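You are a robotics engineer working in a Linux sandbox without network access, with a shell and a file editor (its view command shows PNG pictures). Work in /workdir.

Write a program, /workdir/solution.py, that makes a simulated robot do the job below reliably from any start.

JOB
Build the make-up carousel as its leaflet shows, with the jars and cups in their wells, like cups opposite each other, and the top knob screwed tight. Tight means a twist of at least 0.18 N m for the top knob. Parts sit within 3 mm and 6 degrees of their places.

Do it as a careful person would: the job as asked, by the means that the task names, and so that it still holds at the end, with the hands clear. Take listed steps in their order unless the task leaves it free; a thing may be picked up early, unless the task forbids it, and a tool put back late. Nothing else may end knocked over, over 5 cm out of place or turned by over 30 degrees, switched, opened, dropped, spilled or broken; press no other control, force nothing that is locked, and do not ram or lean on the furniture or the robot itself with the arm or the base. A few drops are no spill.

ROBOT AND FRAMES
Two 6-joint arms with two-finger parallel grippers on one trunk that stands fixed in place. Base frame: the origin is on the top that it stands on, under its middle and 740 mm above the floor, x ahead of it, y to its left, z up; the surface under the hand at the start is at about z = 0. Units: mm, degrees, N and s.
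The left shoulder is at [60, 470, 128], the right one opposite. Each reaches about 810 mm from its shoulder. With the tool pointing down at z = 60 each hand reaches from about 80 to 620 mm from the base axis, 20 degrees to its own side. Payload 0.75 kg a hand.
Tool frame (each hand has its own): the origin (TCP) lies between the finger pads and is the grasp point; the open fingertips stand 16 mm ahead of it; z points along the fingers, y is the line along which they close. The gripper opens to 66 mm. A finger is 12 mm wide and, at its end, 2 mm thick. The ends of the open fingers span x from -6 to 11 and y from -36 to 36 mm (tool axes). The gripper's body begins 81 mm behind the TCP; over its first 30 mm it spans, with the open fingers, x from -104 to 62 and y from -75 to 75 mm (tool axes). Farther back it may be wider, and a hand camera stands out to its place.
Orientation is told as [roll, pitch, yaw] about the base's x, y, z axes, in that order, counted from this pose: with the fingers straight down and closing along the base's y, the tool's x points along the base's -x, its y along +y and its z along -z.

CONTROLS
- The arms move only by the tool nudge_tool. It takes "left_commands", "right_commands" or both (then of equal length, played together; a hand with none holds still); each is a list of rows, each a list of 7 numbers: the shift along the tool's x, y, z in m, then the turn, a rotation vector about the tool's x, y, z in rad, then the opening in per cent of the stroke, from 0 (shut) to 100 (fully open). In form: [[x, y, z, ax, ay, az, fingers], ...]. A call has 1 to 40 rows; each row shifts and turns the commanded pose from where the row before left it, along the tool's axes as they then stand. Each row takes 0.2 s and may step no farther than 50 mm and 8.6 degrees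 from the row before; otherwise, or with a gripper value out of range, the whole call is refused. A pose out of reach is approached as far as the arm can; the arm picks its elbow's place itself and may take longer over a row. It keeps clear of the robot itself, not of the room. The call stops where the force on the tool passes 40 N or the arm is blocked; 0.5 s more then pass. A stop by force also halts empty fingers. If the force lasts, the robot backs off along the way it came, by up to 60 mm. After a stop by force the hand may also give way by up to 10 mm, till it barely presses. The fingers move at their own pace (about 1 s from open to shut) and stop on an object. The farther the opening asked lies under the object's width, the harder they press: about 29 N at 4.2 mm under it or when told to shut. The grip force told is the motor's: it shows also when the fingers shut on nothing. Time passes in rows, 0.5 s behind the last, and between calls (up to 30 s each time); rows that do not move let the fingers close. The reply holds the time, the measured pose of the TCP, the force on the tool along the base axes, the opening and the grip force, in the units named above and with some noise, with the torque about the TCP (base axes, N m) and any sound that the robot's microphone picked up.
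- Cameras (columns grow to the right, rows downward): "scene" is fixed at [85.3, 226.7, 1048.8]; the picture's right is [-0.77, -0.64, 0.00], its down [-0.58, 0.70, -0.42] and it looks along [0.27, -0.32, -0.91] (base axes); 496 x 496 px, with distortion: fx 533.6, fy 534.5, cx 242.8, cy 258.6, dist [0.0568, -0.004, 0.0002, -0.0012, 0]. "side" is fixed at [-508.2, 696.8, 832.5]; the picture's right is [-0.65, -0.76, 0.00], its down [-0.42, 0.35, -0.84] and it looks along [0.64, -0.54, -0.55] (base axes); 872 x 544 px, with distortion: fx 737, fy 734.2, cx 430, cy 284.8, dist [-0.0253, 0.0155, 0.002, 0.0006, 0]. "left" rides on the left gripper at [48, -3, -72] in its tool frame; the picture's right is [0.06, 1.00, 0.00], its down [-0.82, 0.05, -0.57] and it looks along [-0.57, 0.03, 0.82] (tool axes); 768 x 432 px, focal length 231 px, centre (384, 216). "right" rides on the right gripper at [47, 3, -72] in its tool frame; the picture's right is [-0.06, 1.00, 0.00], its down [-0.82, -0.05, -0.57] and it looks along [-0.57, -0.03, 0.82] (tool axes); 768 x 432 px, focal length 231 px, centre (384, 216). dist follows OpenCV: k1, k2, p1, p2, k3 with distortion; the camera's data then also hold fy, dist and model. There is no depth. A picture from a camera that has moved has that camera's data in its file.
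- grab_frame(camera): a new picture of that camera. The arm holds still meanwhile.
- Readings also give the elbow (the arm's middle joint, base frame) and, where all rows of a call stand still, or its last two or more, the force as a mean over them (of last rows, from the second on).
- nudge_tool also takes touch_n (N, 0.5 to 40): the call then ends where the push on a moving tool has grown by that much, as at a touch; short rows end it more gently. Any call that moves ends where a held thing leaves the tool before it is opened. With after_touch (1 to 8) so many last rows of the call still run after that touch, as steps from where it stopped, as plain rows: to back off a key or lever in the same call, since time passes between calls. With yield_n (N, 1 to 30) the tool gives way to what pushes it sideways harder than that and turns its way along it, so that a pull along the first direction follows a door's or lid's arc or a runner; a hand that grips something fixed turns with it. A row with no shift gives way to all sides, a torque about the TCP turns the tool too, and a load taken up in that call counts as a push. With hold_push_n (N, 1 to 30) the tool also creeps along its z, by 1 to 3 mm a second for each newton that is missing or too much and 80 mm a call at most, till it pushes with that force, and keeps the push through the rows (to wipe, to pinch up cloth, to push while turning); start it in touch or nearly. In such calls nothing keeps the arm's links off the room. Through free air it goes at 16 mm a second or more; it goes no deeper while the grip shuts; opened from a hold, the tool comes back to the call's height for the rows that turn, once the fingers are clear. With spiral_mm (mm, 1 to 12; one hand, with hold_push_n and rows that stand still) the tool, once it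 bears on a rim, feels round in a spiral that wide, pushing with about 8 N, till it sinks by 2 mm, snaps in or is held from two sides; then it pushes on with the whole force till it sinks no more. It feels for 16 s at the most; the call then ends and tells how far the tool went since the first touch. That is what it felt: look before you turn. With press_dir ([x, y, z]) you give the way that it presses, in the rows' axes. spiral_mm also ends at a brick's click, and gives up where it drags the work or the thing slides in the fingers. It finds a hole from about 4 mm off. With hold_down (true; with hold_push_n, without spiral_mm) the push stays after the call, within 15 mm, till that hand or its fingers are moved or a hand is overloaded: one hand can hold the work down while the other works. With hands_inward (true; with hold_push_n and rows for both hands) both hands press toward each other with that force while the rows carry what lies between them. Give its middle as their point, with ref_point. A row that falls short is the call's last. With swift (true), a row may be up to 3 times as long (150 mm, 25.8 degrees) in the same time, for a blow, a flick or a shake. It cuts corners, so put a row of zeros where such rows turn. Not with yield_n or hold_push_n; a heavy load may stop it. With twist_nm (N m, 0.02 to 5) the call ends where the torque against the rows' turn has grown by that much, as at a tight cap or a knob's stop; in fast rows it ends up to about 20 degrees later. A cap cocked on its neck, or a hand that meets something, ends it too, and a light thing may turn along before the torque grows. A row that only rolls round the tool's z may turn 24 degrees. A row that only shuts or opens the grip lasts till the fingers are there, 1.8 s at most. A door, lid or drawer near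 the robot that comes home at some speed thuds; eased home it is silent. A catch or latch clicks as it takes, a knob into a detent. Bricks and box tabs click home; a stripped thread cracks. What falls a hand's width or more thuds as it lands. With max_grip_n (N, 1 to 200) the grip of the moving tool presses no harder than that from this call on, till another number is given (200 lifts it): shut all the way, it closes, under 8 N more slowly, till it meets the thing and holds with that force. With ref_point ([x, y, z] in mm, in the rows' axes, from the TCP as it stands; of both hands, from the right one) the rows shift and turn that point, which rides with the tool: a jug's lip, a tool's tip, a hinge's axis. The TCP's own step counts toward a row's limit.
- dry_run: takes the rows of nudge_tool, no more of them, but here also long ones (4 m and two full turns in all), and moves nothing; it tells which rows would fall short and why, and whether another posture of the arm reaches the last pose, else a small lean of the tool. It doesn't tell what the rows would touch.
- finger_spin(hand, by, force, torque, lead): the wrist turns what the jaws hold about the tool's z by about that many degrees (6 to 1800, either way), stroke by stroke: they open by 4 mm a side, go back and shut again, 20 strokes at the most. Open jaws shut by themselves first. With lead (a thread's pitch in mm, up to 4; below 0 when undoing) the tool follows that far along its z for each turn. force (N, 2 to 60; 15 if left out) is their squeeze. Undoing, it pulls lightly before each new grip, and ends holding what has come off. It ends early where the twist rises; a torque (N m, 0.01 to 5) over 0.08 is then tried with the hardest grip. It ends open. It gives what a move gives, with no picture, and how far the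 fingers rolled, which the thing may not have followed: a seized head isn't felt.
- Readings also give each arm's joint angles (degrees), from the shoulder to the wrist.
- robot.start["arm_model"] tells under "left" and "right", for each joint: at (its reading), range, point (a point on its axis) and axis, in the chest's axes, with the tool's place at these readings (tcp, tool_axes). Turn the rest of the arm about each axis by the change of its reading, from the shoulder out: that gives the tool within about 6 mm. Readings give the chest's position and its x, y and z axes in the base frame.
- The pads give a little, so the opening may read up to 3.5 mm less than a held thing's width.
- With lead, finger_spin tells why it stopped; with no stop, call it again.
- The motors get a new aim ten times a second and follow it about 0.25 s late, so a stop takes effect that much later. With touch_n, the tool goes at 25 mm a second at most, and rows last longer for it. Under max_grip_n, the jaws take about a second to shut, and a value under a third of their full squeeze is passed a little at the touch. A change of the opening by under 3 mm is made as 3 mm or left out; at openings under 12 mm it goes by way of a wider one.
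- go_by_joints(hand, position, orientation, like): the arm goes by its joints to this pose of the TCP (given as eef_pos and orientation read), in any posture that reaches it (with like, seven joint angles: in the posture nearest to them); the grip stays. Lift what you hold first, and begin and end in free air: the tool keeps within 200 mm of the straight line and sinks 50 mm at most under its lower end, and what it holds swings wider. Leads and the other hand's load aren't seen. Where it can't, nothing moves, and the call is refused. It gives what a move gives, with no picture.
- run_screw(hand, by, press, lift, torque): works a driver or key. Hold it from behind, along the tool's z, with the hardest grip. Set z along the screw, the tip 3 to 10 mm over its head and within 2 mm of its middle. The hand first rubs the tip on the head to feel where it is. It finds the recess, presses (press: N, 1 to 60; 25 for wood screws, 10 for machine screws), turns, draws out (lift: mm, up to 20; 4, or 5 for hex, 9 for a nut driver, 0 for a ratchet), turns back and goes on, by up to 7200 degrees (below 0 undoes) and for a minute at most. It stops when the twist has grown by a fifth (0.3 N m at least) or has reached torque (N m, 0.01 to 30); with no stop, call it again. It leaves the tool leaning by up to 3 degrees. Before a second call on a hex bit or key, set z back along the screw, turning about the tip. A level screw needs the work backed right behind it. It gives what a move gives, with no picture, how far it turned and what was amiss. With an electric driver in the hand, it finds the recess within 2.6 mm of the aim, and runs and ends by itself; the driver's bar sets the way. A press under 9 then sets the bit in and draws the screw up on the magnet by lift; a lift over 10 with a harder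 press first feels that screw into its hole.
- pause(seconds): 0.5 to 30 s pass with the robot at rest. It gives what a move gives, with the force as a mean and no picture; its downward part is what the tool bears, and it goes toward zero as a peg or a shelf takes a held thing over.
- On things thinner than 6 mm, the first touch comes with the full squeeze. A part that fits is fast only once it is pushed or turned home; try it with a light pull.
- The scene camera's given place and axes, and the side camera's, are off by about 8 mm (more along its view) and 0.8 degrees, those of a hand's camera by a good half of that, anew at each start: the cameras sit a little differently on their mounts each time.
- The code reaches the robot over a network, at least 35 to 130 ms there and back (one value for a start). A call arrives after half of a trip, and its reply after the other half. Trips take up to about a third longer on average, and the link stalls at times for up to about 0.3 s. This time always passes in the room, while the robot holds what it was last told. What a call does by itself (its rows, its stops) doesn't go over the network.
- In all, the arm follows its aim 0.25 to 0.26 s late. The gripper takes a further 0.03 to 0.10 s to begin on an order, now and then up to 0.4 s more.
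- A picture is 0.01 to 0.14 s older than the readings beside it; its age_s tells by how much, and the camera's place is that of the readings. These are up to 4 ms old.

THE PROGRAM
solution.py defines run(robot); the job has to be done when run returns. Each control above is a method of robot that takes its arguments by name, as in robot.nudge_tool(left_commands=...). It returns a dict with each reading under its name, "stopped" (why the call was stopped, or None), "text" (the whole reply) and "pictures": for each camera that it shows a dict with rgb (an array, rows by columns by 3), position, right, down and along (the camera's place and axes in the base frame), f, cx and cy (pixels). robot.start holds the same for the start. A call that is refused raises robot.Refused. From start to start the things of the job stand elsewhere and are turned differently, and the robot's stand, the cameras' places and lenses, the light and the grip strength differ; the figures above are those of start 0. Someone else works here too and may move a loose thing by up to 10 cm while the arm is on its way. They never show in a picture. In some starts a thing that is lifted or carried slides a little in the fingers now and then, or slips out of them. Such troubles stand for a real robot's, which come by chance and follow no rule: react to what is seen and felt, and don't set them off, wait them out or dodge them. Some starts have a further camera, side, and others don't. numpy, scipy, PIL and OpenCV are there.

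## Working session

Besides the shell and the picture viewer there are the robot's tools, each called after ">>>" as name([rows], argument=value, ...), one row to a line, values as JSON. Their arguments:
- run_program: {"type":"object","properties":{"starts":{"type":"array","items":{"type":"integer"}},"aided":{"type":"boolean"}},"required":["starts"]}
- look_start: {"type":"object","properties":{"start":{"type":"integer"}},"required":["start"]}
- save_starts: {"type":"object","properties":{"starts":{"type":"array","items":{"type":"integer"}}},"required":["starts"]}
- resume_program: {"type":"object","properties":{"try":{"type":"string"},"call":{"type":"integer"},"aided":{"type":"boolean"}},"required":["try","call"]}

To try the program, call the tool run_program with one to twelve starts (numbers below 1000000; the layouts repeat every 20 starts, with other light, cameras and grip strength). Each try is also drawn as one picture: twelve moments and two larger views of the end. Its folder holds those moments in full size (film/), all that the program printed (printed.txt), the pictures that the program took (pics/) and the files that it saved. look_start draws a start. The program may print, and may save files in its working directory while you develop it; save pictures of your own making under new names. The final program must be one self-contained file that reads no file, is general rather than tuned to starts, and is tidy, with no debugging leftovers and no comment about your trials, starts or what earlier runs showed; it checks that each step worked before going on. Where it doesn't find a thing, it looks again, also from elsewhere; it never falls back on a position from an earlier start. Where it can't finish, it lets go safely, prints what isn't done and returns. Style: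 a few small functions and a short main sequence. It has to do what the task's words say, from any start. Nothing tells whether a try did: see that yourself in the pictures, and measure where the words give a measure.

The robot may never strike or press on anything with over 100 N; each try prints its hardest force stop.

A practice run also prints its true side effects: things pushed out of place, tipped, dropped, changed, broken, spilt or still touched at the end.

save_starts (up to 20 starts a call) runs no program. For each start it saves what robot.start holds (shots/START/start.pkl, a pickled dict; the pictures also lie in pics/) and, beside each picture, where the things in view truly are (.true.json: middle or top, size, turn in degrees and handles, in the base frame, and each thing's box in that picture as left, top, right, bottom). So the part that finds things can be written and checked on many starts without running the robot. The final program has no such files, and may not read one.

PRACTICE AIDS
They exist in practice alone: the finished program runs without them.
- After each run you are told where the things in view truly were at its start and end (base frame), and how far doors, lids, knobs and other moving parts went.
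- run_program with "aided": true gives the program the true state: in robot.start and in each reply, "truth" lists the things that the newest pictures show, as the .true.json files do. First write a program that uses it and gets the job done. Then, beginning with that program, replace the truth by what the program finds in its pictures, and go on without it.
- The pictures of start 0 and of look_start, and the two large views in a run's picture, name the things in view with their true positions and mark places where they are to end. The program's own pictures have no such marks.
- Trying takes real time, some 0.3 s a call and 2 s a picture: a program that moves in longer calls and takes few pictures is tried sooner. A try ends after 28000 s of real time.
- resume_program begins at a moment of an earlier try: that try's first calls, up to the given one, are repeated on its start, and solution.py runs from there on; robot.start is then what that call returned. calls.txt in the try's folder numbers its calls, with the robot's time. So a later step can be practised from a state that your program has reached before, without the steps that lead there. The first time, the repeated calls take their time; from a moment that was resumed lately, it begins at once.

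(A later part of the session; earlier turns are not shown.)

```bash
cd /workdir/dev; cat src/c_view.py src/c_wparts.py src/d_cal.py src/e_plan.py
```

```text
# ---------------------------------------------------------------- pictures and outlines

# A finger's hull: tool x, distance out from its pad, tool z.
FINGER = np.array([(9, 0, 16), (-2, 0, 16), (9, 3, 16), (18, 12, -32), (26, 10, -50), (27, 50, -50), (-14, 0, -90), (-14, 50, -90)])


def camera_pose(picture):
    return frame(picture['position'], axes=[picture[axis] for axis in ('right', 'down', 'along')])


class View:
    """A picture of a hand's camera, with that camera's true pose."""

    def __init__(self, arm, picture):
        self.arm, self.q, self.width = arm, arm.q, arm.width
        self.rgb = picture['rgb'].astype(np.float32)
        self.focal, self.middle = picture['f'], np.array([picture['cx'], picture['cy']]) - .5
        self.place()

    def place(self):
        self.pose, tool = self.arm.camera(self.q), self.arm.true_pose(self.q)
        self.free = np.pad(np.ones(np.array(self.rgb.shape[:2]) - 8, np.uint8), 4)
        for side in (1, -1):
            self.cover(carried(tool, (FINGER + [0, self.width / 2, 0]) * [1, side, 1]))

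    def cover(self, points):
        """Leaves out the part of the picture that these points span."""
        hull = cv2.convexHull(self.project(points).astype(np.int32))
        cv2.fillConvexPoly(self.free, hull, 0)
        cv2.polylines(self.free, [hull], True, 0, 8)

    def project(self, points):
        local = carried(inv(self.pose), points)
        return np.clip(local[..., :2] / np.maximum(local[..., 2:], 1) * self.focal + self.middle, -9e3, 9e3)

    def sample(self, pixels, image=None, method=cv2.INTER_CUBIC):
        grid = pixels.reshape(len(pixels), -1, 2).astype(np.float32)
        values = cv2.remap(self.rgb if image is None else image, grid, None, method)
        return values.reshape(*pixels.shape[:-1], -1)

    def shows(self, pixels):
        return self.sample(pixels, self.free, cv2.INTER_NEAREST)[..., 0] > 0

    def edges(self, outline, pose, reach):
        """For each point of the outline: the edge's normal in the picture, its distance along that, its strength."""
        points = carried(pose, outline[:, :3])
        pixels = self.project(points)
        along = self.project(carried(pose, outline[:, :3] + .2 * outline[:, 3:6])) - pixels
        along /= norm(along, axis=1, keepdims=True) + 1e-9
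        across = along[:, ::-1] * [-1, 1]
        steps = np.arange(-reach - 1, reach + 1.1, .5)
        line = pixels[:, None] + steps[:, None] * across[:, None]
        colours = sum(self.sample(line + k * along[:, None]) for k in (-1, 0, 1)) / 3
        change, steps = colours[:, 2:] - colours[:, :-2], steps[1:-1]
        sign = outline[:, 6:7]
        slope = np.where(sign == 0, np.sqrt((change ** 2).mean(2)), np.maximum(change.mean(2) * sign, 0))
        before, here, after = slope[:, :-2], slope[:, 1:-1], slope[:, 2:]
        peaks = here * (here >= before) * (here > after) * np.exp(-.5 * (steps[1:-1] / reach) ** 2)
        best = np.arange(len(outline)), peaks.argmax(1)
        shift = steps[1:-1][best[1]] + .25 * (before - after)[best] / np.minimum((before - 2 * here + after)[best], -1e-6)
        strength = here[best] * (peaks[best] > 0) / (colours.mean((1, 2)) + 30)
        return across, shift, np.where(self.shows(pixels), strength, np.nan)

    def fit(self, part, guess, spread, reaches=(8, 5, 3, 2, 1.5), faint=.03):
        """Moves the part's outline, by about the spread at most, onto the picture's edges."""
        pose, prior = guess, np.diag(1 / np.array(spread, float) ** 2)
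        for reach in reaches:
            outline = part.outline(carried(inv(pose), self.pose[:3, 3]))
            across, shift, strength = self.edges(outline, pose, reach)
            points = carried(pose, outline[:, :3])
            local = carried(inv(self.pose), points)
            depth = np.maximum(local[:, 2:], 1)
            pull = np.c_[across, -(across * local[:, :2] / depth).sum(1)] * self.focal / depth @ self.pose[:3, :3].T
            jacobian = np.c_[pull, np.radians(np.cross(points - pose[:3, 3], pull))]
            step, strayed = np.zeros(6), gap(pose, guess)
            for scale in np.maximum([reach, reach / 2, reach / 4, reach / 5], .35):
                weight = (strength > faint) / (1 + ((shift - jacobian @ step) / scale) ** 2) / max(1, reach / 2) ** 2
                information = jacobian.T @ (jacobian * weight[:, None])
                step = np.linalg.solve(information + prior, jacobian.T @ (weight * shift) - prior @ strayed)
            pose = nudged(pose, step)
        on_edge = (strength > faint) & (abs(shift - jacobian @ step) < .8)
        seen = np.isfinite(strength)
        return Fit(self, pose, information, on_edge.sum() / max(seen.sum(), 1), seen.mean())


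class Fit:
    """An outline's pose as a view shows it, the share of it that is in view, and the share of that on edges."""

    def __init__(self, view, pose, information, support, seen):
        self.view, self.pose, self.information, self.support, self.seen = view, pose, information, support, seen


# ---------------------------------------------------------------- the parts (origin: middle of the underside)

PAD = np.array([3, 0, 9])       # the point between the fingertips that meets a part's axis


def arc(radius, height, sign, centre=(0, 0), count=40, middle=0, half=np.pi):
    """Outline rows: point, tangent and contrast (1: brighter outside, -1: brighter inside, 0: either)."""
    angle = middle + half * ((np.arange(count) + .5) / count * 2 - 1)
    cos, sin, one = np.cos(angle), np.sin(angle), np.ones(count)
    return np.c_[centre[0] + radius * cos, centre[1] + radius * sin, height * one, -sin, cos, 0 * one, sign * one]


def segment(first, last, count):
    first, last = np.array(first, float), np.array(last, float)
    share = (np.arange(count)[:, None] + .5) / count
    return np.c_[first + share * (last - first), np.tile((last - first) / norm(last - first), (count, 1)), np.zeros(count)]


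class Part:
    """A round part. It is taken across its width, at the height grip, with the fingers at one of the leans."""
    spins = range(0, 360, 20)       # turns that make no difference to the hand

    def __init__(self, name, radius, height, grip, bands=(), circles=(), leans=(0, -12, 12, -24, 24), squeeze=200, weight=.2):
        self.name, self.radius, self.height, self.width = name, radius, height, 2 * radius
        self.bands, self.circles = bands, list(circles)     # heights of the edges round its side; edges on its top
        self.squeeze, self.weight = squeeze, weight
        self.grasps = [pointing((0, 0, grip + abs(lean) / 12), 0, lean) @ frame(-PAD) for lean in leans]

    def outline(self, eye):
        """The edges that show from the eye, a point in the part's own frame."""
        toward = np.arctan2(eye[1], eye[0])
        half = np.arccos(min(1, self.radius / norm(eye[:2])))
        low, high = self.bands[0], self.bands[-1]
        edges = self.circles * int(eye[2] > self.height)
        for height in self.bands:
            if height == high < eye[2] or height == low > eye[2]:
                edges.append(arc(self.radius, height, 0, count=48))
            elif half > .5:
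                edges.append(arc(self.radius, height, 0, count=16, middle=toward, half=half))
        if half > .5:
            for x, y in arc(self.radius, 0, 0, count=2, middle=toward, half=2 * half)[:, :2]:
                edges.append(segment((x, y, low), (x, y, high), int((high - low) / 3)))
        return np.vstack(edges)

    def surface(self):
        return np.vstack([arc(self.radius, z, 0, count=16)[:, :3] for z in np.linspace(0, self.height, 4)])


class Disc(Part):
    """A wide, white part with a stem in its middle, by which it is taken."""

    def __init__(self, name, radius, height, stem, grip, circles, weight):
        super().__init__(name, radius, height, grip, circles=circles, leans=[0], weight=weight)
        self.width = 2 * stem

    def outline(self, eye):
        return np.vstack(self.circles)

    def surface(self):
        stem = [arc(self.width / 2, z, 0, count=6)[:, :3] for z in np.linspace(self.height, 20, self.height // 8)]
        return np.vstack(stem + [arc(self.radius, z, 0, count=48)[:, :3] for z in (0, self.circles[0][0, 2])])


class Divider(Part):
    spins = (0, 180)

    def __init__(self):
        super().__init__('divider', 36, 40, 31)
        self.width = 4
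        self.grasps = [frame((10, 0, 31), (0, lean, 0)) @ pointing((0, 0, 0), yaw) @ frame(-PAD)
                       for yaw in (0, 180) for lean in (0, 10, 20)]

    def outline(self, eye):
        x, y = np.array([self.radius, self.width / 2]) * np.where(eye[:2] < 0, -1, 1)
        top = [(x, y, self.height), (-x, y, self.height), (-x, -y, self.height), (x, -y, self.height)]
        edges = [segment(a, b, 20 if a[1] == b[1] else 6) for a, b in zip(top, top[1:] + top[:1])]
        uprights = [(x, y), (-x, y)] * int(abs(eye[1]) > 15) + [(x, -y)] * int(abs(eye[0]) > 45)
        return np.vstack(edges + [segment((a, b, 14), (a, b, self.height), 10) for a, b in uprights])

    def surface(self):
        return np.array(list(itertools.product(np.linspace(-36, 36, 9), (-2, 2), (0, 20, 40))))


def tier(name, radius, height, rim, hub, pitch, well, well_top):
    circles = [arc(radius, rim, -1, count=160), arc(radius - 3.2, rim, 1, count=100),
               arc(hub, height, -1, count=36), arc(4.5, height, 1, count=24)]
    for centre in arc(pitch, 0, 0, count=4)[:, :2]:
        circles += [arc(well, well_top, 1, centre, 32), arc(well + 3, well_top, -1, centre, 32)]
    return Disc(name, radius, height, hub, height - 6, circles, radius / 70)


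FOOT = Disc('foot', 70, 166, 4, 120, [arc(70, 11.3, -1, count=160)], 6)
LARGE = tier('large tier', 90, 62, 18.1, 13, 56, 17.1, 9.4)
SMALL = tier('small tier', 68, 42, 11.1, 11, 43, 17.4, 10.3)
RING = Part('bearing ring', 24, 10, 8.5, (0, 10), [arc(5.3, 10, 0, count=16)])
SLEEVE = Part('spacer sleeve', 12.5, 16, 10, (0, 16), [arc(4.5, 14.5, 0, count=16)])
COLLAR = Part('collar', 12, 9, 8.5, (0, 9), [arc(4.5, 8, 0, count=16)])
KNOB = Part('top knob', 15, 24.3, 15, (7, 20.8), [arc(12, 24.3, 0)], leans=[0])
JAR = Part('powder jar', 16.4, 29, 22, (2, 20, 28.8), squeeze=20)
TALL = Part('tall cup', 17, 38, 26, (1.5, 38), [arc(15, 38, 0)], squeeze=15)
LOW = Part('low cup', 17, 26, 19, (1.5, 26), [arc(15, 26, 0)], squeeze=15)
DIVIDER = Divider()


class Thing:
    def __init__(self, part, pose):
        self.part, self.pose = part, pose

# ---------------------------------------------------------------- learning the arms' errors

MAT = 8     # height of the mat that the parts lie on


def upright(pose, height):
    return frame((*pose[:2, 3], height), (0, 0, bearing(pose[:, 0])))


def calibrate(arms, sightings):
    """Fits the arms' errors to sightings (name, fit) of things that stand still on the mat."""
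    things = {name: upright(fit.pose, MAT) for name, fit in sightings}
    size, unsteadiness = len(ERROR_SPREAD), np.diag([.2] * 3 + [.07] * 3) ** 2
    seen = [inv(fit.view.pose) @ fit.pose for _, fit in sightings]
    prior = np.r_[np.tile(1 / ERROR_SPREAD ** 2, len(arms)), np.full(3 * len(things), 1e-4)]
    for sweep in range(6):
        normal = np.diag(prior)
        gradient = prior * np.r_[np.ravel([arm.errors for arm in arms]), np.zeros(3 * len(things))]
        for (name, fit), relative in zip(sightings, seen):
            arm, thing = fit.view.arm, len(arms) * size + 3 * list(things).index(name)
            miss, *varied = (gap(arm.camera(fit.view.q, arm.errors + change) @ relative, things[name])
                             for change in .01 * np.eye(size + 1, size, -1))
            jacobian = np.zeros((6, len(prior)))
            jacobian[:, arms.index(arm) * size:][:, :size] = (varied - miss).T / .01
            jacobian[[0, 1, 5], [thing, thing + 1, thing + 2]] = -1
            weight = fit.information @ inv(np.eye(6) + unsteadiness @ fit.information)
            weight /= 1 + (sweep > 1) * (miss @ weight @ miss) / 16
            normal, gradient = normal + jacobian.T @ weight @ jacobian, gradient + jacobian.T @ weight @ miss
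        step = -np.linalg.solve(normal, gradient)
        for arm, change in zip(arms, step[:len(arms) * size].reshape(-1, size)):
            arm.errors = arm.errors + change
        for name, (east, north, turn) in zip(list(things), step[len(arms) * size:].reshape(-1, 3)):
            things[name] = nudged(things[name], np.array([east, north, 0, 0, 0, turn]))
    for (_, fit), relative in zip(sightings, seen):
        fit.view.place()
        fit.pose = fit.view.pose @ relative
    return things



# ---------------------------------------------------------------- keeping clear of things

# Boxes round the hand, as x, y and z ranges; the fingers' y counts from their pads.
FINGER_BOXES = np.array([[(-8 + end / 4, 14 - end / 4), (0, np.interp(end, [-50, -20, 0, 16], [25, 17, 9, 2])), (end, start)]
                         for start, end in itertools.pairwise([16, 10, 4, -2, -9, -17, -27, -45, -81])])
BODY_BOXES = np.array([[(-37, 30), (-77, 77), (-110, -81)], [(25, 63), (-12, 12), (-95, -72)],
                       [(-116, -37), (-23, 23), (-142, -95)], [(-40, 40), (-40, 40), (-225, -110)]], float)
CRUISE = 62     # above every small part that lies about


def clearance(tool, opening, obstacles):
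    """How far the hand keeps from the obstacles' points; the table counts for all but the fingertips."""
    fingers = FINGER_BOXES + np.array([0, opening / 2, 0])[:, None]
    boxes = np.concatenate([fingers, fingers * [[1], [-1], [1]], BODY_BOXES])
    middle, half = boxes.mean(2), abs(np.diff(boxes)[..., 0]) / 2
    lowest = (carried(tool, middle)[:, 2] - half @ abs(tool[2, :3]))[middle[:, 2] < 0]
    local = carried(inv(tool), obstacles)
    local = local[(abs(local - [-25, 0, -105]) < [120, 107, 150]).all(1)]
    distance = (abs(local[:, None] - middle) - half).max(2)
    return min(distance.min(initial=30), lowest.min() - MAT + 4)


def passes(arm, tool, obstacles, margin=20):
    """Whether the hand, with what it holds, is high and free enough to travel through this pose."""
    if arm.part:
        pose = tool @ arm.held
        local = carried(inv(pose), obstacles)
        beside = np.hypot(local[:, 0], local[:, 1]) - arm.part.radius
        if ((beside < margin) & (local[:, 2] > -margin) & (local[:, 2] < arm.part.height + margin)).any():
            return False
        if carried(pose, arm.part.surface())[:, 2].min() < CRUISE:
            return False
    return tool[2, 3] > CRUISE + 16 and clearance(tool, arm.width if arm.part else 66, obstacles) > margin


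def travel(arm, goal, obstacles):
    """Takes the tool to the goal: up, over whatever is in the way, and down."""
    postures = [arm.q] + arm.line(raised(goal, 10), 28)
    poses = [arm.true_pose(q) for q in postures]
    heights = np.array([pose[2, 3] for pose in poses])
    for i, (q, pose) in enumerate(zip(postures, poses)):
        while heights[i] < 330 and not passes(arm, arm.true_pose(q), obstacles):
            heights[i] += 10
            q = arm.nearest(raised(pose, heights[i] - pose[2, 3]), q)
    heights = maximum_filter1d(heights, 3)
    heights = np.minimum(np.maximum.accumulate(heights), np.maximum.accumulate(heights[::-1])[::-1])
    lifts = heights - [pose[2, 3] for pose in poses]
    way = [(0, lift) for lift in np.arange(25, lifts[0], 25)] + list(enumerate(lifts))
    arm.follow([arm.nearest(raised(poses[i], lift), postures[i]) for i, lift in way], dwell=0)
    arm.arrive(goal)


def ease(arm, tool, opening, obstacles, rise):
    """A score for working at this tool pose and up to that much above it; 0 is ideal."""
    q = [arm.solve(tool), arm.solve(raised(tool, rise))]
    if q[0] is None or q[1] is None:
        return -np.inf
    q, room = np.array(q), min(clearance(raised(tool, height), opening, obstacles) for height in np.arange(0, rise + 20, 22))
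    strain = np.maximum(0, [q[:, 4].max() - 108, 30 - q[:, 4].min(), 22 - q[:, 2].min(), abs(q[:, 3]).max() - 40,
                            abs(q[:, 5]).max() - 150])
    return -strain.sum() / 2 - 40 / min(room, 12) + 40 / 12 - abs(q[0, 5]) / 200 if room > 1 else -np.inf


def easiest(arm, tools, opening, obstacles, rise):
    """The best of these tool poses, after its score."""
    return max(((ease(arm, tool, opening, obstacles, rise), tool) for tool in tools), key=lambda entry: entry[0])


def block(low, high, step=12):
    """Points on the top and the sides of a box."""
    axes = [np.linspace(a, b, int((b - a) / step) + 2) for a, b in zip(low, high)]
    points = np.array(list(itertools.product(*axes)))
    return points[np.isclose(points, low)[:, :2].any(1) | np.isclose(points, high).any(1)]
```

```bash
cd /workdir/dev; cat e3.py e5.py dbg.py
```

```text
def tru(robot,name):
    r=robot.grab_frame(camera='scene'); return [(t['centre'],t['yaw'],t['tilt']) for t in r.get('truth',[]) if t['name']==name] or [(0,0,0)]
def sounds(a): return [l for l in a.reply['text'].split('\n') if 'sound' in l.lower() or 'thud' in l.lower() or 'click' in l.lower()]
FIX=np.vstack([block((200,355,0),(560,400,130)),np.array([(525+.5*z,y,z) for z in range(0,290,15) for y in range(-310,140,15)]),
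   arc(55,30,0,count=24)[:,:3]]+[arc(35,z,0,count=12)[:,:3] for z in range(50,500,20)]+[block((-40,365,0),(175,575,70),20),block((-40,-575,0),(175,-365,70),20)])
def P(x,y,z=8,yaw=0): return frame((x,y,z),(0,0,yaw))
W=[(FOOT,P(161,-20,0)),(LARGE,P(161,-20,24,-30)),(SMALL,P(428,-301,8,-4)),(SLEEVE,P(411,324)),(COLLAR,P(441,259)),(KNOB,P(275,-34)),
   (JAR,P(289,44)),(JAR,P(274,50)),(JAR,P(280,175)),(JAR,P(288,324)),(TALL,P(271,-126)),(TALL,P(251,-492)),(LOW,P(344,-193)),(LOW,P(308,-390))]+[(DIVIDER,P(x,-435,11,90)) for x in (365,410,455,500)]
W=[Thing(*w) for w in W]; BIG,TOP=W[1],W[2]
def obst(skip=None): return np.vstack([FIX]+[carried(t.pose,t.part.surface()) for t in W if t is not skip])
PARK={'left':pointing((140,250,260),-85,45),'right':pointing((140,-290,260),85,45)}
def clear_for(A,a):
    for o in A:
        if o is not a and norm(gap(PARK[o.side],o.pose)[:3])>30: travel(o,PARK[o.side],obst())
def turn(a,base,angle):
    O=obst(base); g=base.part.grasps[0]; w=base.part.width+12
    tool=max((base.pose@spin(k) for k in range(0,360,15)),key=lambda p:min(ease(a,p@spin(angle*u)@g,w,O,90) for u in (0,.5,1))-99*(abs(a.nearest(p@g)[5]-a.nearest(p@spin(angle)@g)[5])>180))
    a.opening=w/.66; travel(a,raised(tool@g,95),obst()); a.move(raised(tool@g,25),pace=20); a.settle(raised(tool@g,15),1); a.move(tool@g,pace=5); say(' turn at',gap(a.pose,tool@g)); a.grip(0); a.move(tool@spin(angle)@g); say(' turned',gap(a.pose,tool@spin(angle)@g)); a.grip(w)
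    a.move(raised(a.pose,100),pace=15); T=base.pose@spin(angle)
    f=a.look('turned').fit(base.part,T,[3,3,2,.5,.5,6]); say(' base',gap(f.pose,T),f.support,f.seen)
    if f.support>.4: T=upright(f.pose,f.pose[2,3])
    D=T@inv(base.pose)
    for t in W:
        if norm(t.pose[:2,3]-base.pose[:2,3])<70 and t.pose[2,3]>base.pose[2,3]: t.pose=D@t.pose
    base.pose=T
def plan(A,t,base,rels,rise):
    O=obst(t); part=t.part
    takes=[(a,g,*easiest(a,[t.pose@spin(k)@g for k in part.spins],min(66,part.width+24),O,45)) for a in A for g in part.grasps]
    takes=[x for x in takes if x[2]>-np.inf]; plans=[]
    for angle in (0,45,-45,90,-90):
        D=base.pose@spin(angle)@inv(base.pose)
        O=np.vstack([FIX]+[carried((D if norm(u.pose[:2,3]-base.pose[:2,3])<70 else np.eye(4))@u.pose,u.part.surface()) for u in W if u is not t])
        for a,g,s1,t1 in takes:
            for i,rel in enumerate(rels):
                s2,t2=easiest(a,[D@base.pose@rel@spin(k)@g for k in part.spins],part.width+6,O,rise)
                plans.append((s1+s2-tilt(g@DOWN)/10-norm(t.pose[:2,3]-a.pivots[0,:2])/500-4*(angle!=0),s1,s2,a,t1,t2,i,angle))
        sc,s1,s2,a,t1,t2,i,angle=max(plans,key=lambda p:p[0])
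        if s2>-4 or len(rels)==1 and norm(rels[0][:2,3])<1: break
    say('plan',part.name,a.side,s1,s2,'lean',tilt(t1@DOWN),'yaws',bearing(-t1[:,0]),bearing(-t2[:,0]),'turn',angle,'seat',bearing(t2[:3,3]-base.pose[:3,3]))
    clear_for(A,a)
    if angle: turn(a,base,angle)
    return a,t1,t2,rels.pop(i)
def pick(a,t,tool,up=45):
    part,T=t.part,t.pose; G=inv(T)@tool; TAG[0]='pick '+part.name
    a.opening=min(66,part.width+24)/.66
    travel(a,raised(tool,up),obst())
    v=a.look(); f=v.fit(part,T,[4,4,1,.5,.5,3],(12,8,5,3,2,1.5)); say(' seen',gap(f.pose,T),f.support,f.seen); T=upright(f.pose,T[2,3])
    if f.support<.4 and part is JAR and t is W[7] and T[1,3]>80:
        t.pose=P(274,50); return pick(a,t,t.pose@G)
    a.move(raised(T@G,25),pace=20); a.settle(raised(T@G,12),1.2); a.move(T@G,pace=5); say(' at',gap(a.pose,T@G))
    a.grip(0,part.squeeze); a.part,a.held=part,inv(a.pose)@T; say(' gripped',a.width,a.reply[a.side+'_grasp_force'])
    a.move(raised(a.pose,25),pace=8)
def measure_(a,base):
    v=a.look(); f=v.fit(a.part,a.pose@a.held,[2,2,2,3,3,1],(6,4,3,2,1.5)); say(' in hand',gap(inv(a.pose)@f.pose,a.held),f.support,f.seen,a.width)
    if f.support>.5: a.held=inv(a.pose)@f.pose
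    v.cover(carried(a.pose@a.held,a.part.surface())); f=v.fit(base.part,base.pose,[3,3,2,.5,.5,4]); say(' base',gap(f.pose,base.pose),f.support,f.seen)
    if f.support>.4 and f.seen>.2: base.pose=upright(f.pose,f.pose[2,3])
def aimed(a,tool,seat):
    if a.part is DIVIDER: return seat@spin(180*round(bearing((inv(seat)@tool@a.held)[:,0])/180))@inv(a.held)
    return frame(seat[:3,3],(0,0,bearing((tool@a.held)[:,0])))@inv(a.held)
def off(a,seat): return (inv(seat)@a.pose@a.held)[:3,3]
def release(a,t,seat,base,up):
    part=a.part; a.grip(part.width+7); a.part=None; t.pose=seat; TAG[0]='placed '+part.name
    a.move(raised(a.pose,up),pace=15); v=a.look(); f=v.fit(base.part,base.pose,[3,3,2,.5,.5,4]); say(' base',gap(f.pose,base.pose),f.support,f.seen)
    rel=inv(base.pose)@seat
    if f.support>.4 and f.seen>.2: base.pose=upright(f.pose,f.pose[2,3])
    f=v.fit(part,base.pose@rel,[2,2,3,5,5,2],(5,3,2,1.5)); say(' placed',gap(inv(base.pose@rel)@f.pose,np.eye(4)),f.support,f.seen)
def put(A,t,base,rels,entry,way,depth):
    a,t1,t2,rel=plan(A,t,base,rels,max(60,entry+10)); pick(a,t,t1); TAG[0]='hover '+t.part.name
    seat=lambda:base.pose@rel
    at=lambda out,up,side=0: aimed(a,t2,seat()@frame((out,side,up)))
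    travel(a,at(way[0][0]*2,entry+12),obst(t))
    for dx,dy in ((0,0),(0,0),(1.5,0),(-1.5,0),(0,1.5),(0,-1.5)):
        measure_(a,base)
        a.settle(at(way[0][0]+dx,entry+5,dy),.5); say(' centred',off(a,seat()))
        for out,up in way: a.move(at(out+dx,up,dy),pace=3); say(' down',out,up,off(a,seat()))
        if off(a,seat())[2]<depth: break
        a.move(at(way[0][0],entry+10),pace=6)
    return a,at,seat()
def divider(A,t,rels):
    a,at,seat=put(A,t,BIG,rels,32,((2.5,20),(-2.5,19),(-2.5,-3)),5); release(a,t,seat,BIG,60)
def well(A,t,base,rels,top):
    a,at,seat=put(A,t,base,rels,top,((0,-3),),2.5); release(a,t,seat,base,55)
def thread(A,t,base,z):
    e=166-z; a,at,seat=put(A,t,base,[inv(base.pose)@upright(base.pose,z)],e,((0,e-11),),e-(2 if t.part is KNOB else 5))
    if t.part is KNOB:
        for i in range(4):
            r=a.robot.finger_spin(hand=a.side,by=1800,force=25,torque=.25,lead=1.25); a.read(r); print(r['stopped'],r['text'][:420]); say(off(a,seat),a.width,tru(a.robot,'carousel foot'))
            if r['stopped']: break
        a.opening=a.width/.66; a.synchronise()
    else: a.move(at(0,-2),pace=7); say(' seated',off(a,seat))
    release(a,t,upright(a.pose@a.held,z),base,60 if z>140 else 200-a.pose[2,3])
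def relocate(A,t,spot):
    gs=t.part.grasps; t.part.grasps=[pointing((0,0,17),0,l)@frame(-PAD) for l in (0,12,-12,24,-24,35,-35)]
    a,t1,t2,rel=plan(A,t,Thing(FOOT,spot),[np.eye(4)],45); t.part.grasps=gs; pick(a,t,t1)
    travel(a,aimed(a,t2,raised(spot,10)),obst(t)); a.move(aimed(a,t2,raised(spot,-1.5)),pace=3); say(' set down',off(a,spot)); t.pose=upright(a.pose@a.held,spot[2,3]); a.grip(a.part.width+14); a.part=None; a.move(raised(a.pose,45),pace=15)
def run(robot):
  try:
    A=resumed_arms(robot,pickle.load(open('/workdir/shots/1/start.pkl','rb')),pickle.load(open('/workdir/dev/err1.pkl','rb')))
    W[7].pose=P(280,110)
    for a in A:
        travel(a,PARK[a.side],obst()); f=a.look('park').fit(LARGE,BIG.pose,[5,5,2,.5,.5,5]); say('park',gap(f.pose,BIG.pose),f.support,f.seen)
    rels=[spin(90*k)@frame((50,0,4)) for k in range(4)]
    for k in range(4): divider(A,W[14+k],rels)
    rels=[spin(45+90*k)@frame((56,0,4)) for k in range(4)]
    for k in range(4): well(A,W[6+k],BIG,rels,5.4)
    thread(A,W[3],BIG,86); thread(A,TOP,BIG,102)
    f=[a for a in A if norm(gap(PARK[a.side],a.pose)[:3])>30][0].look().fit(SMALL,TOP.pose,[3,3,2,.5,.5,8]); say('small',gap(f.pose,TOP.pose),f.support); TOP.pose=upright(f.pose,f.pose[2,3])
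    for k,i in enumerate((10,12,11,13)): well(A,W[i],TOP,[spin(45+90*k)@frame((43,0,4))],6.3)
    thread(A,W[4],TOP,144); relocate(A,W[5],P(380,-60)); thread(A,W[5],TOP,153)
    for a in A: travel(a,PARK[a.side],obst()); a.look('end')
  finally: save(robot)
def tru(robot,name):
    r=robot.grab_frame(camera='scene'); return [(t['centre'],t['yaw'],t['tilt']) for t in r.get('truth',[]) if t['name']==name] or [(0,0,0)]
def sounds(a): return [l for l in a.reply['text'].split('\n') if 'sound' in l.lower() or 'thud' in l.lower() or 'click' in l.lower()]
FIX=np.vstack([block((200,355,0),(560,400,130)),np.array([(525+.5*z,y,z) for z in range(0,290,15) for y in range(-310,140,15)]),
   arc(55,30,0,count=24)[:,:3]]+[arc(35,z,0,count=12)[:,:3] for z in range(50,500,20)]+[block((-40,365,0),(175,575,70),20),block((-40,-575,0),(175,-365,70),20)])
def P(x,y,z=8,yaw=0): return frame((x,y,z),(0,0,yaw))
W=[(FOOT,P(161,-20,0)),(LARGE,P(161,-20,24,-30)),(SMALL,P(428,-301,8,-4)),(SLEEVE,P(411,324)),(COLLAR,P(441,259)),(KNOB,P(275,-34)),
   (JAR,P(289,44)),(JAR,P(274,50)),(JAR,P(280,175)),(JAR,P(288,324)),(TALL,P(271,-126)),(TALL,P(251,-492)),(LOW,P(344,-193)),(LOW,P(308,-390))]+[(DIVIDER,P(x,-435,11,90)) for x in (365,410,455,500)]
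W=[Thing(*w) for w in W]; BIG,TOP=W[1],W[2]
def obst(skip=None): return np.vstack([FIX]+[carried(t.pose,t.part.surface()) for t in W if t is not skip])
PARK={'left':pointing((140,250,260),-85,45),'right':pointing((140,-290,260),85,45)}
def clear_for(A,a):
    for o in A:
        if o is not a and norm(gap(PARK[o.side],o.pose)[:3])>30: travel(o,PARK[o.side],obst())
def turn(a,base,angle):
    O=obst(base); g=base.part.grasps[0]; w=base.part.width+12
    tool=max((base.pose@spin(k) for k in range(0,360,15)),key=lambda p:min(ease(a,p@spin(angle*u)@g,w,O,90) for u in (0,.5,1))-99*(abs(a.nearest(p@g)[5]-a.nearest(p@spin(angle)@g)[5])>180))
    a.opening=w/.66; travel(a,raised(tool@g,95),obst()); a.move(raised(tool@g,25),pace=20); a.settle(raised(tool@g,15),1); a.move(tool@g,pace=5); say(' turn at',gap(a.pose,tool@g)); a.grip(0); a.move(tool@spin(angle)@g); say(' turned',gap(a.pose,tool@spin(angle)@g)); a.grip(w)
    a.move(raised(a.pose,100),pace=15); T=base.pose@spin(angle)
    f=a.look('turned').fit(base.part,T,[3,3,2,.5,.5,6]); say(' base',gap(f.pose,T),f.support,f.seen)
    if f.support>.4: T=upright(f.pose,f.pose[2,3])
    D=T@inv(base.pose)
    for t in W:
        if norm(t.pose[:2,3]-base.pose[:2,3])<70 and t.pose[2,3]>base.pose[2,3]: t.pose=D@t.pose
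    base.pose=T
def plan(A,t,base,rels,rise):
    O=obst(t); part=t.part
    takes=[(a,g,*easiest(a,[t.pose@spin(k)@g for k in part.spins],min(66,part.width+24),O,45)) for a in A for g in part.grasps]
    takes=[x for x in takes if x[2]>-np.inf]; plans=[]
    for angle in (0,45,-45,90,-90):
        D=base.pose@spin(angle)@inv(base.pose)
        O=np.vstack([FIX]+[carried((D if norm(u.pose[:2,3]-base.pose[:2,3])<70 else np.eye(4))@u.pose,u.part.surface()) for u in W if u is not t])
        for a,g,s1,t1 in takes:
            for i,rel in enumerate(rels):
                s2,t2=easiest(a,[D@base.pose@rel@spin(k)@g for k in part.spins],part.width+6,O,rise)
                plans.append((s1+s2-tilt(g@DOWN)/10-norm(t.pose[:2,3]-a.pivots[0,:2])/500-4*(angle!=0),s1,s2,a,t1,t2,i,angle))
        sc,s1,s2,a,t1,t2,i,angle=max(plans,key=lambda p:p[0])
        if s2>-4 or len(rels)==1 and norm(rels[0][:2,3])<1: break
    say('plan',part.name,a.side,s1,s2,'lean',tilt(t1@DOWN),'yaws',bearing(-t1[:,0]),bearing(-t2[:,0]),'turn',angle,'seat',bearing(t2[:3,3]-base.pose[:3,3]))
    clear_for(A,a)
    if angle: turn(a,base,angle)
    return a,t1,t2,rels.pop(i)
def pick(a,t,tool,up=45):
    part,T=t.part,t.pose; G=inv(T)@tool; TAG[0]='pick '+part.name
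    a.opening=min(66,part.width+24)/.66
    travel(a,raised(tool,up),obst())
    v=a.look(); f=v.fit(part,T,[4,4,1,.5,.5,3],(12,8,5,3,2,1.5)); say(' seen',gap(f.pose,T),f.support,f.seen); T=upright(f.pose,T[2,3])
    if f.support<.4 and part is JAR and t is W[7] and T[1,3]>80:
        t.pose=P(274,50); return pick(a,t,t.pose@G)
    a.move(raised(T@G,25),pace=20); a.settle(raised(T@G,12),1.2); a.move(T@G,pace=5); say(' at',gap(a.pose,T@G))
    a.grip(0,part.squeeze); a.part,a.held=part,inv(a.pose)@T; say(' gripped',a.width,a.reply[a.side+'_grasp_force'])
    a.move(raised(a.pose,25),pace=8)
def measure_(a,base):
    v=a.look(); f=v.fit(a.part,a.pose@a.held,[2,2,2,3,3,1],(6,4,3,2,1.5)); say(' in hand',gap(inv(a.pose)@f.pose,a.held),f.support,f.seen,a.width)
    if f.support>.5: a.held=inv(a.pose)@f.pose
    v.cover(carried(a.pose@a.held,a.part.surface())); f=v.fit(base.part,base.pose,[3,3,2,.5,.5,4]); say(' base',gap(f.pose,base.pose),f.support,f.seen)
    if f.support>.4 and f.seen>.2: base.pose=upright(f.pose,f.pose[2,3])
def aimed(a,tool,seat):
    if a.part is DIVIDER: return seat@spin(180*round(bearing((inv(seat)@tool@a.held)[:,0])/180))@inv(a.held)
    return frame(seat[:3,3],(0,0,bearing((tool@a.held)[:,0])))@inv(a.held)
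def off(a,seat): return (inv(seat)@a.pose@a.held)[:3,3]
def release(a,t,seat,base,up):
    part=a.part; a.grip(part.width+7); a.part=None; t.pose=seat; TAG[0]='placed '+part.name
    a.move(raised(a.pose,up),pace=15); v=a.look(); f=v.fit(base.part,base.pose,[3,3,2,.5,.5,4]); say(' base',gap(f.pose,base.pose),f.support,f.seen)
    rel=inv(base.pose)@seat
    if f.support>.4 and f.seen>.2: base.pose=upright(f.pose,f.pose[2,3])
    f=v.fit(part,base.pose@rel,[2,2,3,5,5,2],(5,3,2,1.5)); say(' placed',gap(inv(base.pose@rel)@f.pose,np.eye(4)),f.support,f.seen)
def put(A,t,base,rels,entry,way,depth):
    a,t1,t2,rel=plan(A,t,base,rels,max(60,entry+10)); pick(a,t,t1); TAG[0]='hover '+t.part.name
    seat=lambda:base.pose@rel
    at=lambda out,up,side=0: aimed(a,t2,seat()@frame((out,side,up)))
    travel(a,at(way[0][0]*2,entry+12),obst(t))
    for dx,dy in ((0,0),(0,0),(1.5,0),(-1.5,0),(0,1.5),(0,-1.5)):
        measure_(a,base)
        a.settle(at(way[0][0]+dx,entry+5,dy),.5); say(' centred',off(a,seat()))
        for out,up in way: a.move(at(out+dx,up,dy),pace=3); say(' down',out,up,off(a,seat()))
        if off(a,seat())[2]<depth: break
        a.move(at(way[0][0],entry+10),pace=6)
    return a,at,seat()
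def divider(A,t,rels):
    a,at,seat=put(A,t,BIG,rels,32,((2.5,20),(-2.5,19),(-2.5,-3)),5); release(a,t,seat,BIG,60)
def well(A,t,base,rels,top):
    a,at,seat=put(A,t,base,rels,top,((0,-3),),2.5); release(a,t,seat,base,55)
def thread(A,t,base,z):
    e=166-z; a,at,seat=put(A,t,base,[inv(base.pose)@upright(base.pose,z)],e,((0,e-11),),e-(2 if t.part is KNOB else 5))
    if t.part is KNOB:
        for i in range(4):
            r=a.robot.finger_spin(hand=a.side,by=1800,force=25,torque=.25,lead=1.25); a.read(r); print(r['stopped'],r['text'][:420]); say(off(a,seat),a.width,tru(a.robot,'carousel foot'))
            if r['stopped']: break
        a.opening=a.width/.66; a.synchronise()
    else: a.move(at(0,-2),pace=7); say(' seated',off(a,seat))
    release(a,t,upright(a.pose@a.held,z),base,60 if z>140 else 200-a.pose[2,3])
def relocate(A,t,spot):
    gs=t.part.grasps; t.part.grasps=[pointing((0,0,17),0,l)@frame(-PAD) for l in (0,12,-12,24,-24,35,-35)]
    a,t1,t2,rel=plan(A,t,Thing(FOOT,spot),[np.eye(4)],45); t.part.grasps=gs; pick(a,t,t1)
    travel(a,aimed(a,t2,raised(spot,10)),obst(t)); a.move(aimed(a,t2,raised(spot,-1.5)),pace=3); say(' set down',off(a,spot)); t.pose=upright(a.pose@a.held,spot[2,3]); a.grip(a.part.width+14); a.part=None; a.move(raised(a.pose,45),pace=15)
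def roll(a,angle,step,**k):
    n=int(np.ceil(abs(angle)/step)); rows=[[0,0,0,0,0,float(np.radians(angle/n)),float(a.opening)]]*n+[[0,0,0,0,0,0,float(a.opening)]]*2
    a.read(a.robot.nudge_tool(**{a.side+'_commands':rows},**k)); a.aim=a.aim@spin(angle)
    if a.reply['stopped']: say('STOP',a.reply['stopped']); a.synchronise()
def lag(a): return (inv(a.aim)[:3,:3]@gap(a.aim,a.reading)[3:])[2]
def run(robot):
  try:
    A=resumed_arms(robot,pickle.load(open('/workdir/shots/1/start.pkl','rb')),pickle.load(open('/workdir/dev/err1.pkl','rb')))
    a=A[1]; K=frame((163.4,-18,152)); say(a.pose[:3,3],a.q)
    def see():
        a.grip(40); f=a.look('knob').fit(KNOB,K,[2,2,3,2,2,1],(6,4,3,2,1.5)); K[:3,3]=f.pose[:3,3]; say('knob',K[:3,3],tilt(f.pose),f.support,tru(robot,'carousel foot'))
    def stroke(F,steps):
        T=pointing(K[:3,3]+[0,0,20],100); a.move(T); a.settle(T,1); a.synchronise(a.aim); a.grip(0); q=a.q.copy(); a.press=F; a.play([a.slack(q)[0]]*4); say('press',F,gap(a.pose,T),a.reply['right_contact_force'])
        c=a.slack(q)[0]; e=np.eye(6)[5]
        for d in steps:
            n=int(abs(d)/6)+1; a.play([c+e*d*k/n for k in range(1,n+1)]+[c+e*d]); c=c+e*d
            say('  at',a.q[5]-q[5],'lag',c[5]-a.q[5],a.reply['right_ft_torque'][2],a.reply['right_contact_force'],a.width,gap(a.pose,T)[:3],tru(robot,'carousel foot')[0][1],sounds(a))
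        q[5]=a.q[5]; a.press=0; a.play([a.slack(q)[0]]*3); see()
    see()
    stroke(15,[30,20]+[8]*9)
    stroke(15,[-1,-1,-1,-2,-4,-8])
    stroke(25,[8]*6)
    stroke(25,[-1,-1,-1,-2,-4,-8,-16])
  finally: save(robot)

import pickle, json, time
np.set_printoptions(suppress=True,precision=2,linewidth=200)
LOG=[]; TAG=['']
def say(*a): print(*[np.round(x,2) if isinstance(x,(float,np.ndarray,np.floating)) else x for x in a],flush=True)
def snap(self,tag=''):
    r=self.robot.grab_frame(camera=self.side); pic=r['pictures'][self.side]
    LOG.append(dict(kind='pic',side=self.side,tag=tag or TAG[0],pic=pic,q=self.q,width=self.width,errors=self.errors.copy(),part=self.part and self.part.name,held=self.held,time=self.reply['time'],truth=r.get('truth')))
    return View(self,pic)
Arm.look=snap
def save(robot,**kw): pickle.dump(dict(start=robot.start,log=LOG,**kw),open('log.pkl','wb'))
def truth(start,name):
    out={}
    for c in ['scene','side','left','right']:
        try: d=json.load(open(f'/workdir/shots/{start%20}/pics/000_{c}.true.json'))
        except Exception: continue
        for t in d['things']:
            if t['name']==name: out[tuple(t['centre'])]=t
    return list(out.values())
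class Fake:
    def __init__(s,start): s.start=start
    def go_by_joints(s,**k): return s.start
    class Refused(Exception): pass
def resumed_arms(robot,start,errors):
    A=[Arm(Fake(start),k) for k in ('left','right')]
    for a in A:
        a.robot=robot; a.errors=errors[a.side]; a.read(robot.start); a.synchronise(); a.opening=min(100,a.width/.66)
    return A
_play=Arm.play
def logged_play(self,commands,**k):
    q0=self.q
    try: _play(self,commands,**k)
    finally: LOG.append(dict(kind='move',side=self.side,tag=TAG[0],q0=q0,commands=np.array(commands),q=self.q,text=self.reply.get('text'),time=self.reply['time'],part=self.part and self.part.name,width=self.width))
Arm.play=logged_play
```

>>> resume_program(try="018_start1", call=633, aided=true)

```text
start 1: the program ran to its end; ended at 1379 s after 107 calls; force stops 0; side effects: none; picture: runs/019_start1/film.png
truly, at the start (base frame, mm): carousel foot middle [390.0, -85.0, 91.0], turned -90.0 degrees; bearing ring middle [170.0, 125.0, 5.0], turned -19.0 degrees; spacer sleeve middle [411.0, 324.0, 16.0], turned 30.0 degrees; collar middle [441.0, 259.0, 13.0], turned 137.0 degrees; large tier middle [425.0, 140.0, 39.0], turned -90.0 degrees; small tier middle [428.0, -301.0, 29.0], turned -4.0 degrees; divider middle [365.0, -435.0, 31.0], turned -90.0 degrees; powder jar middle [289.0, 44.0, 23.0], turned 44.0 degrees; tall cup middle [271.0, -126.0, 27.0], turned 163.0 degrees; divider middle [410.0, -435.0, 31.0], turned -90.0 degrees; powder jar middle [280.0, 110.0, 23.0], turned -90.0 degrees; low cup middle [344.0, -193.0, 21.0], turned 121.0 degrees; divider middle [455.0, -435.0, 31.0], turned -90.0 degrees; powder jar middle [280.0, 175.0, 23.0], turned -90.0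 degrees; tall cup middle [251.0, -492.0, 27.0], turned 39.0 degrees; divider middle [500.0, -435.0, 31.0], turned -90.0 degrees
truly, at the end (base frame, mm): carousel foot middle [171.0, -23.0, 83.0], turned -85.0 degrees; collar middle [170.0, -24.0, 148.0], turned 44.0 degrees; large tier middle [170.0, -23.0, 55.0], turned -143.0 degrees; small tier middle [170.0, -23.0, 123.0], turned -13.0 degrees; divider middle [210.0, 7.0, 48.0], turned -143.0 degrees; tall cup middle [206.0, -1.0, 125.0], turned 155.0 degrees; divider middle [200.0, -62.0, 48.0], turned 127.0 degrees; powder jar middle [178.0, 32.0, 42.0], turned 53.0 degrees; low cup middle [148.0, 13.0, 119.0], turned -157.0 degrees; divider middle [131.0, -52.0, 48.0], turned -144.0 degrees; powder jar middle [115.0, -14.0, 42.0], turned -79.0 degrees; tall cup middle [134.0, -46.0, 125.0], turned 91.0 degrees; divider middle [140.0, 19.0, 55.0], turned -54.0 degrees; powder jar middle [225.0, -31.0, 42.0], turned -56.0 degrees; low cup middle [193.0, -60.0, 119.0], turned -25.0 degrees; top knob middle [171.0, -23.0, 165.0], turned 170.0 degrees
2 [0.9, 3.2, 10.9] 28.1 [-0.85  0.09 -1.43] -86.0 []
  at 80.66 lag 1.34 0.19 [0.7, 2.8, 10.5] 28.1 [-1.05 -0.02 -1.73] -86.0 []
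  at 87.85 lag 2.15 0.3 [1.4, 2.3, 9.1] 28.1 [-1.25 -0.02 -1.93] -86.0 []
  at 96.11 lag 1.89 0.27 [0.1, 1.9, 10.4] 28.4 [-2.15 -0.02 -2.63] -86.0 []
  at 105.18 lag 0.82 0.06 [0.2, 2.8, 10.5] 28.1 [-4.66  0.57 -2.72] -86.0 []
  at 112.27 lag 1.73 0.24 [-1.9, 2.9, 7.6] 27.7 [-6.27  1.47 -2.9 ] -86.0 []
  at 121.06 lag 0.94 0.1 [-1.7, 1.5, 6.0] 26.6 [-6.97  2.57 -2.99] -87.0 []
knob [163.92 -18.66 151.74] 0.07 0.92 [([165.0, -18.0, 83.0], -87.0, 0)]
press 15 [-0.13 -0.31  0.97 -0.11 -0.08  0.04] [0.8, 2.1, 13.5]
  at -0.5 lag -0.5 -0.09 [0.6, 3.2, 11.9] 28.1 [-0.13 -0.41  0.87] -87.0 []
  at -1.47 lag -0.53 -0.06 [0.4, 2.2, 12.1] 28.1 [-0.13 -0.41  0.66] -87.0 []
  at -2.31 lag -0.69 -0.1 [0.3, 1.7, 12.5] 28.1 [-0.13 -0.51  0.47] -87.0 []
  at -3.9 lag -1.1 -0.15 [0.4, 3.1, 12.8] 28.1 [-0.03 -0.41  0.27] -87.0 []
  at -7.19 lag -1.81 -0.25 [-0.6, 1.2, 10.8] 28.1 [-0.04 -0.61 -0.24] -87.0 []
  at -15.71 lag -1.29 -0.17 [0.3, 0.2, 11.3] 28.4 [-0.14 -0.81 -0.53] -87.0 []
knob [163.53 -18.26 151.79] 0.25 0.92 [([165.0, -19.0, 83.0], -87.0, 0)]
press 25 [ 0.25 -0.9  -5.59 -0.86  0.06  0.33] [1.1, 2.7, 15.2]
  at 7.63 lag 0.37 0.08 [1.1, 2.8, 8.7] 25.9 [  0.33  -2.59 -12.53] -87.0 []
  at 15.55 lag 0.45 -0.01 [0.1, 0.4, 6.1] 24.8 [  0.03  -2.69 -14.84] -87.0 []
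  at 22.06 lag 1.94 0.27 [0.3, 1.4, 9.2] 24.8 [ -0.37  -2.99 -15.35] -87.0 []
  at 29.54 lag 2.46 0.35 [0.7, -0.2, 8.3] 24.8 [ -0.77  -3.19 -15.54] -87.0 []
  at 37.36 lag 2.64 0.34 [-0.9, -3.2, 6.8] 25.2 [ -1.28  -3.49 -15.56] -87.0 []
  at 46.6 lag 1.4 0.15 [-1.0, 0.7, 4.8] 24.8 [ -2.28  -3.69 -16.96] -87.0 []
knob [164.44 -19.82 151.52] 1.78 0.25 [([174.0, -24.0, 83.0], -86.0, 0)]
press 25 [ 10.06  -3.7  -15.41  -2.04  -0.16  -0.87] [3.1, 2.5, 11.4]
  at -0.45 lag -0.55 -0.05 [1.6, 3.1, 12.0] 24.8 [ 10.06  -3.8  -15.51] -85.0 []
  at -1.17 lag -0.83 -0.14 [2.0, 3.4, 11.0] 24.8 [ 10.06  -3.8  -15.81] -85.0 []
  at -2.06 lag -0.94 -0.1 [2.3, 2.5, 11.3] 24.5 [  9.96  -3.79 -16.11] -85.0 []
  at -3.47 lag -1.53 -0.19 [3.0, 3.6, 10.7] 24.1 [ 10.06  -3.69 -17.01] -85.0 []
  at -7.72 lag -1.28 -0.15 [2.3, 1.6, 10.7] 24.1 [ 10.06  -3.69 -17.31] -85.0 []
  at -15.82 lag -1.18 -0.13 [1.8, 0.3, 8.5] 24.1 [ 10.06  -3.69 -17.91] -85.0 []
  at -32.22 lag -0.78 -0.1 [2.6, 3.1, 10.5] 24.1 [ 10.16  -3.69 -18.21] -85.0 []
knob [165.2  -20.78 148.08] 4.15 0.46 [([171.0, -23.0, 83.0], -85.0, 0)]
```

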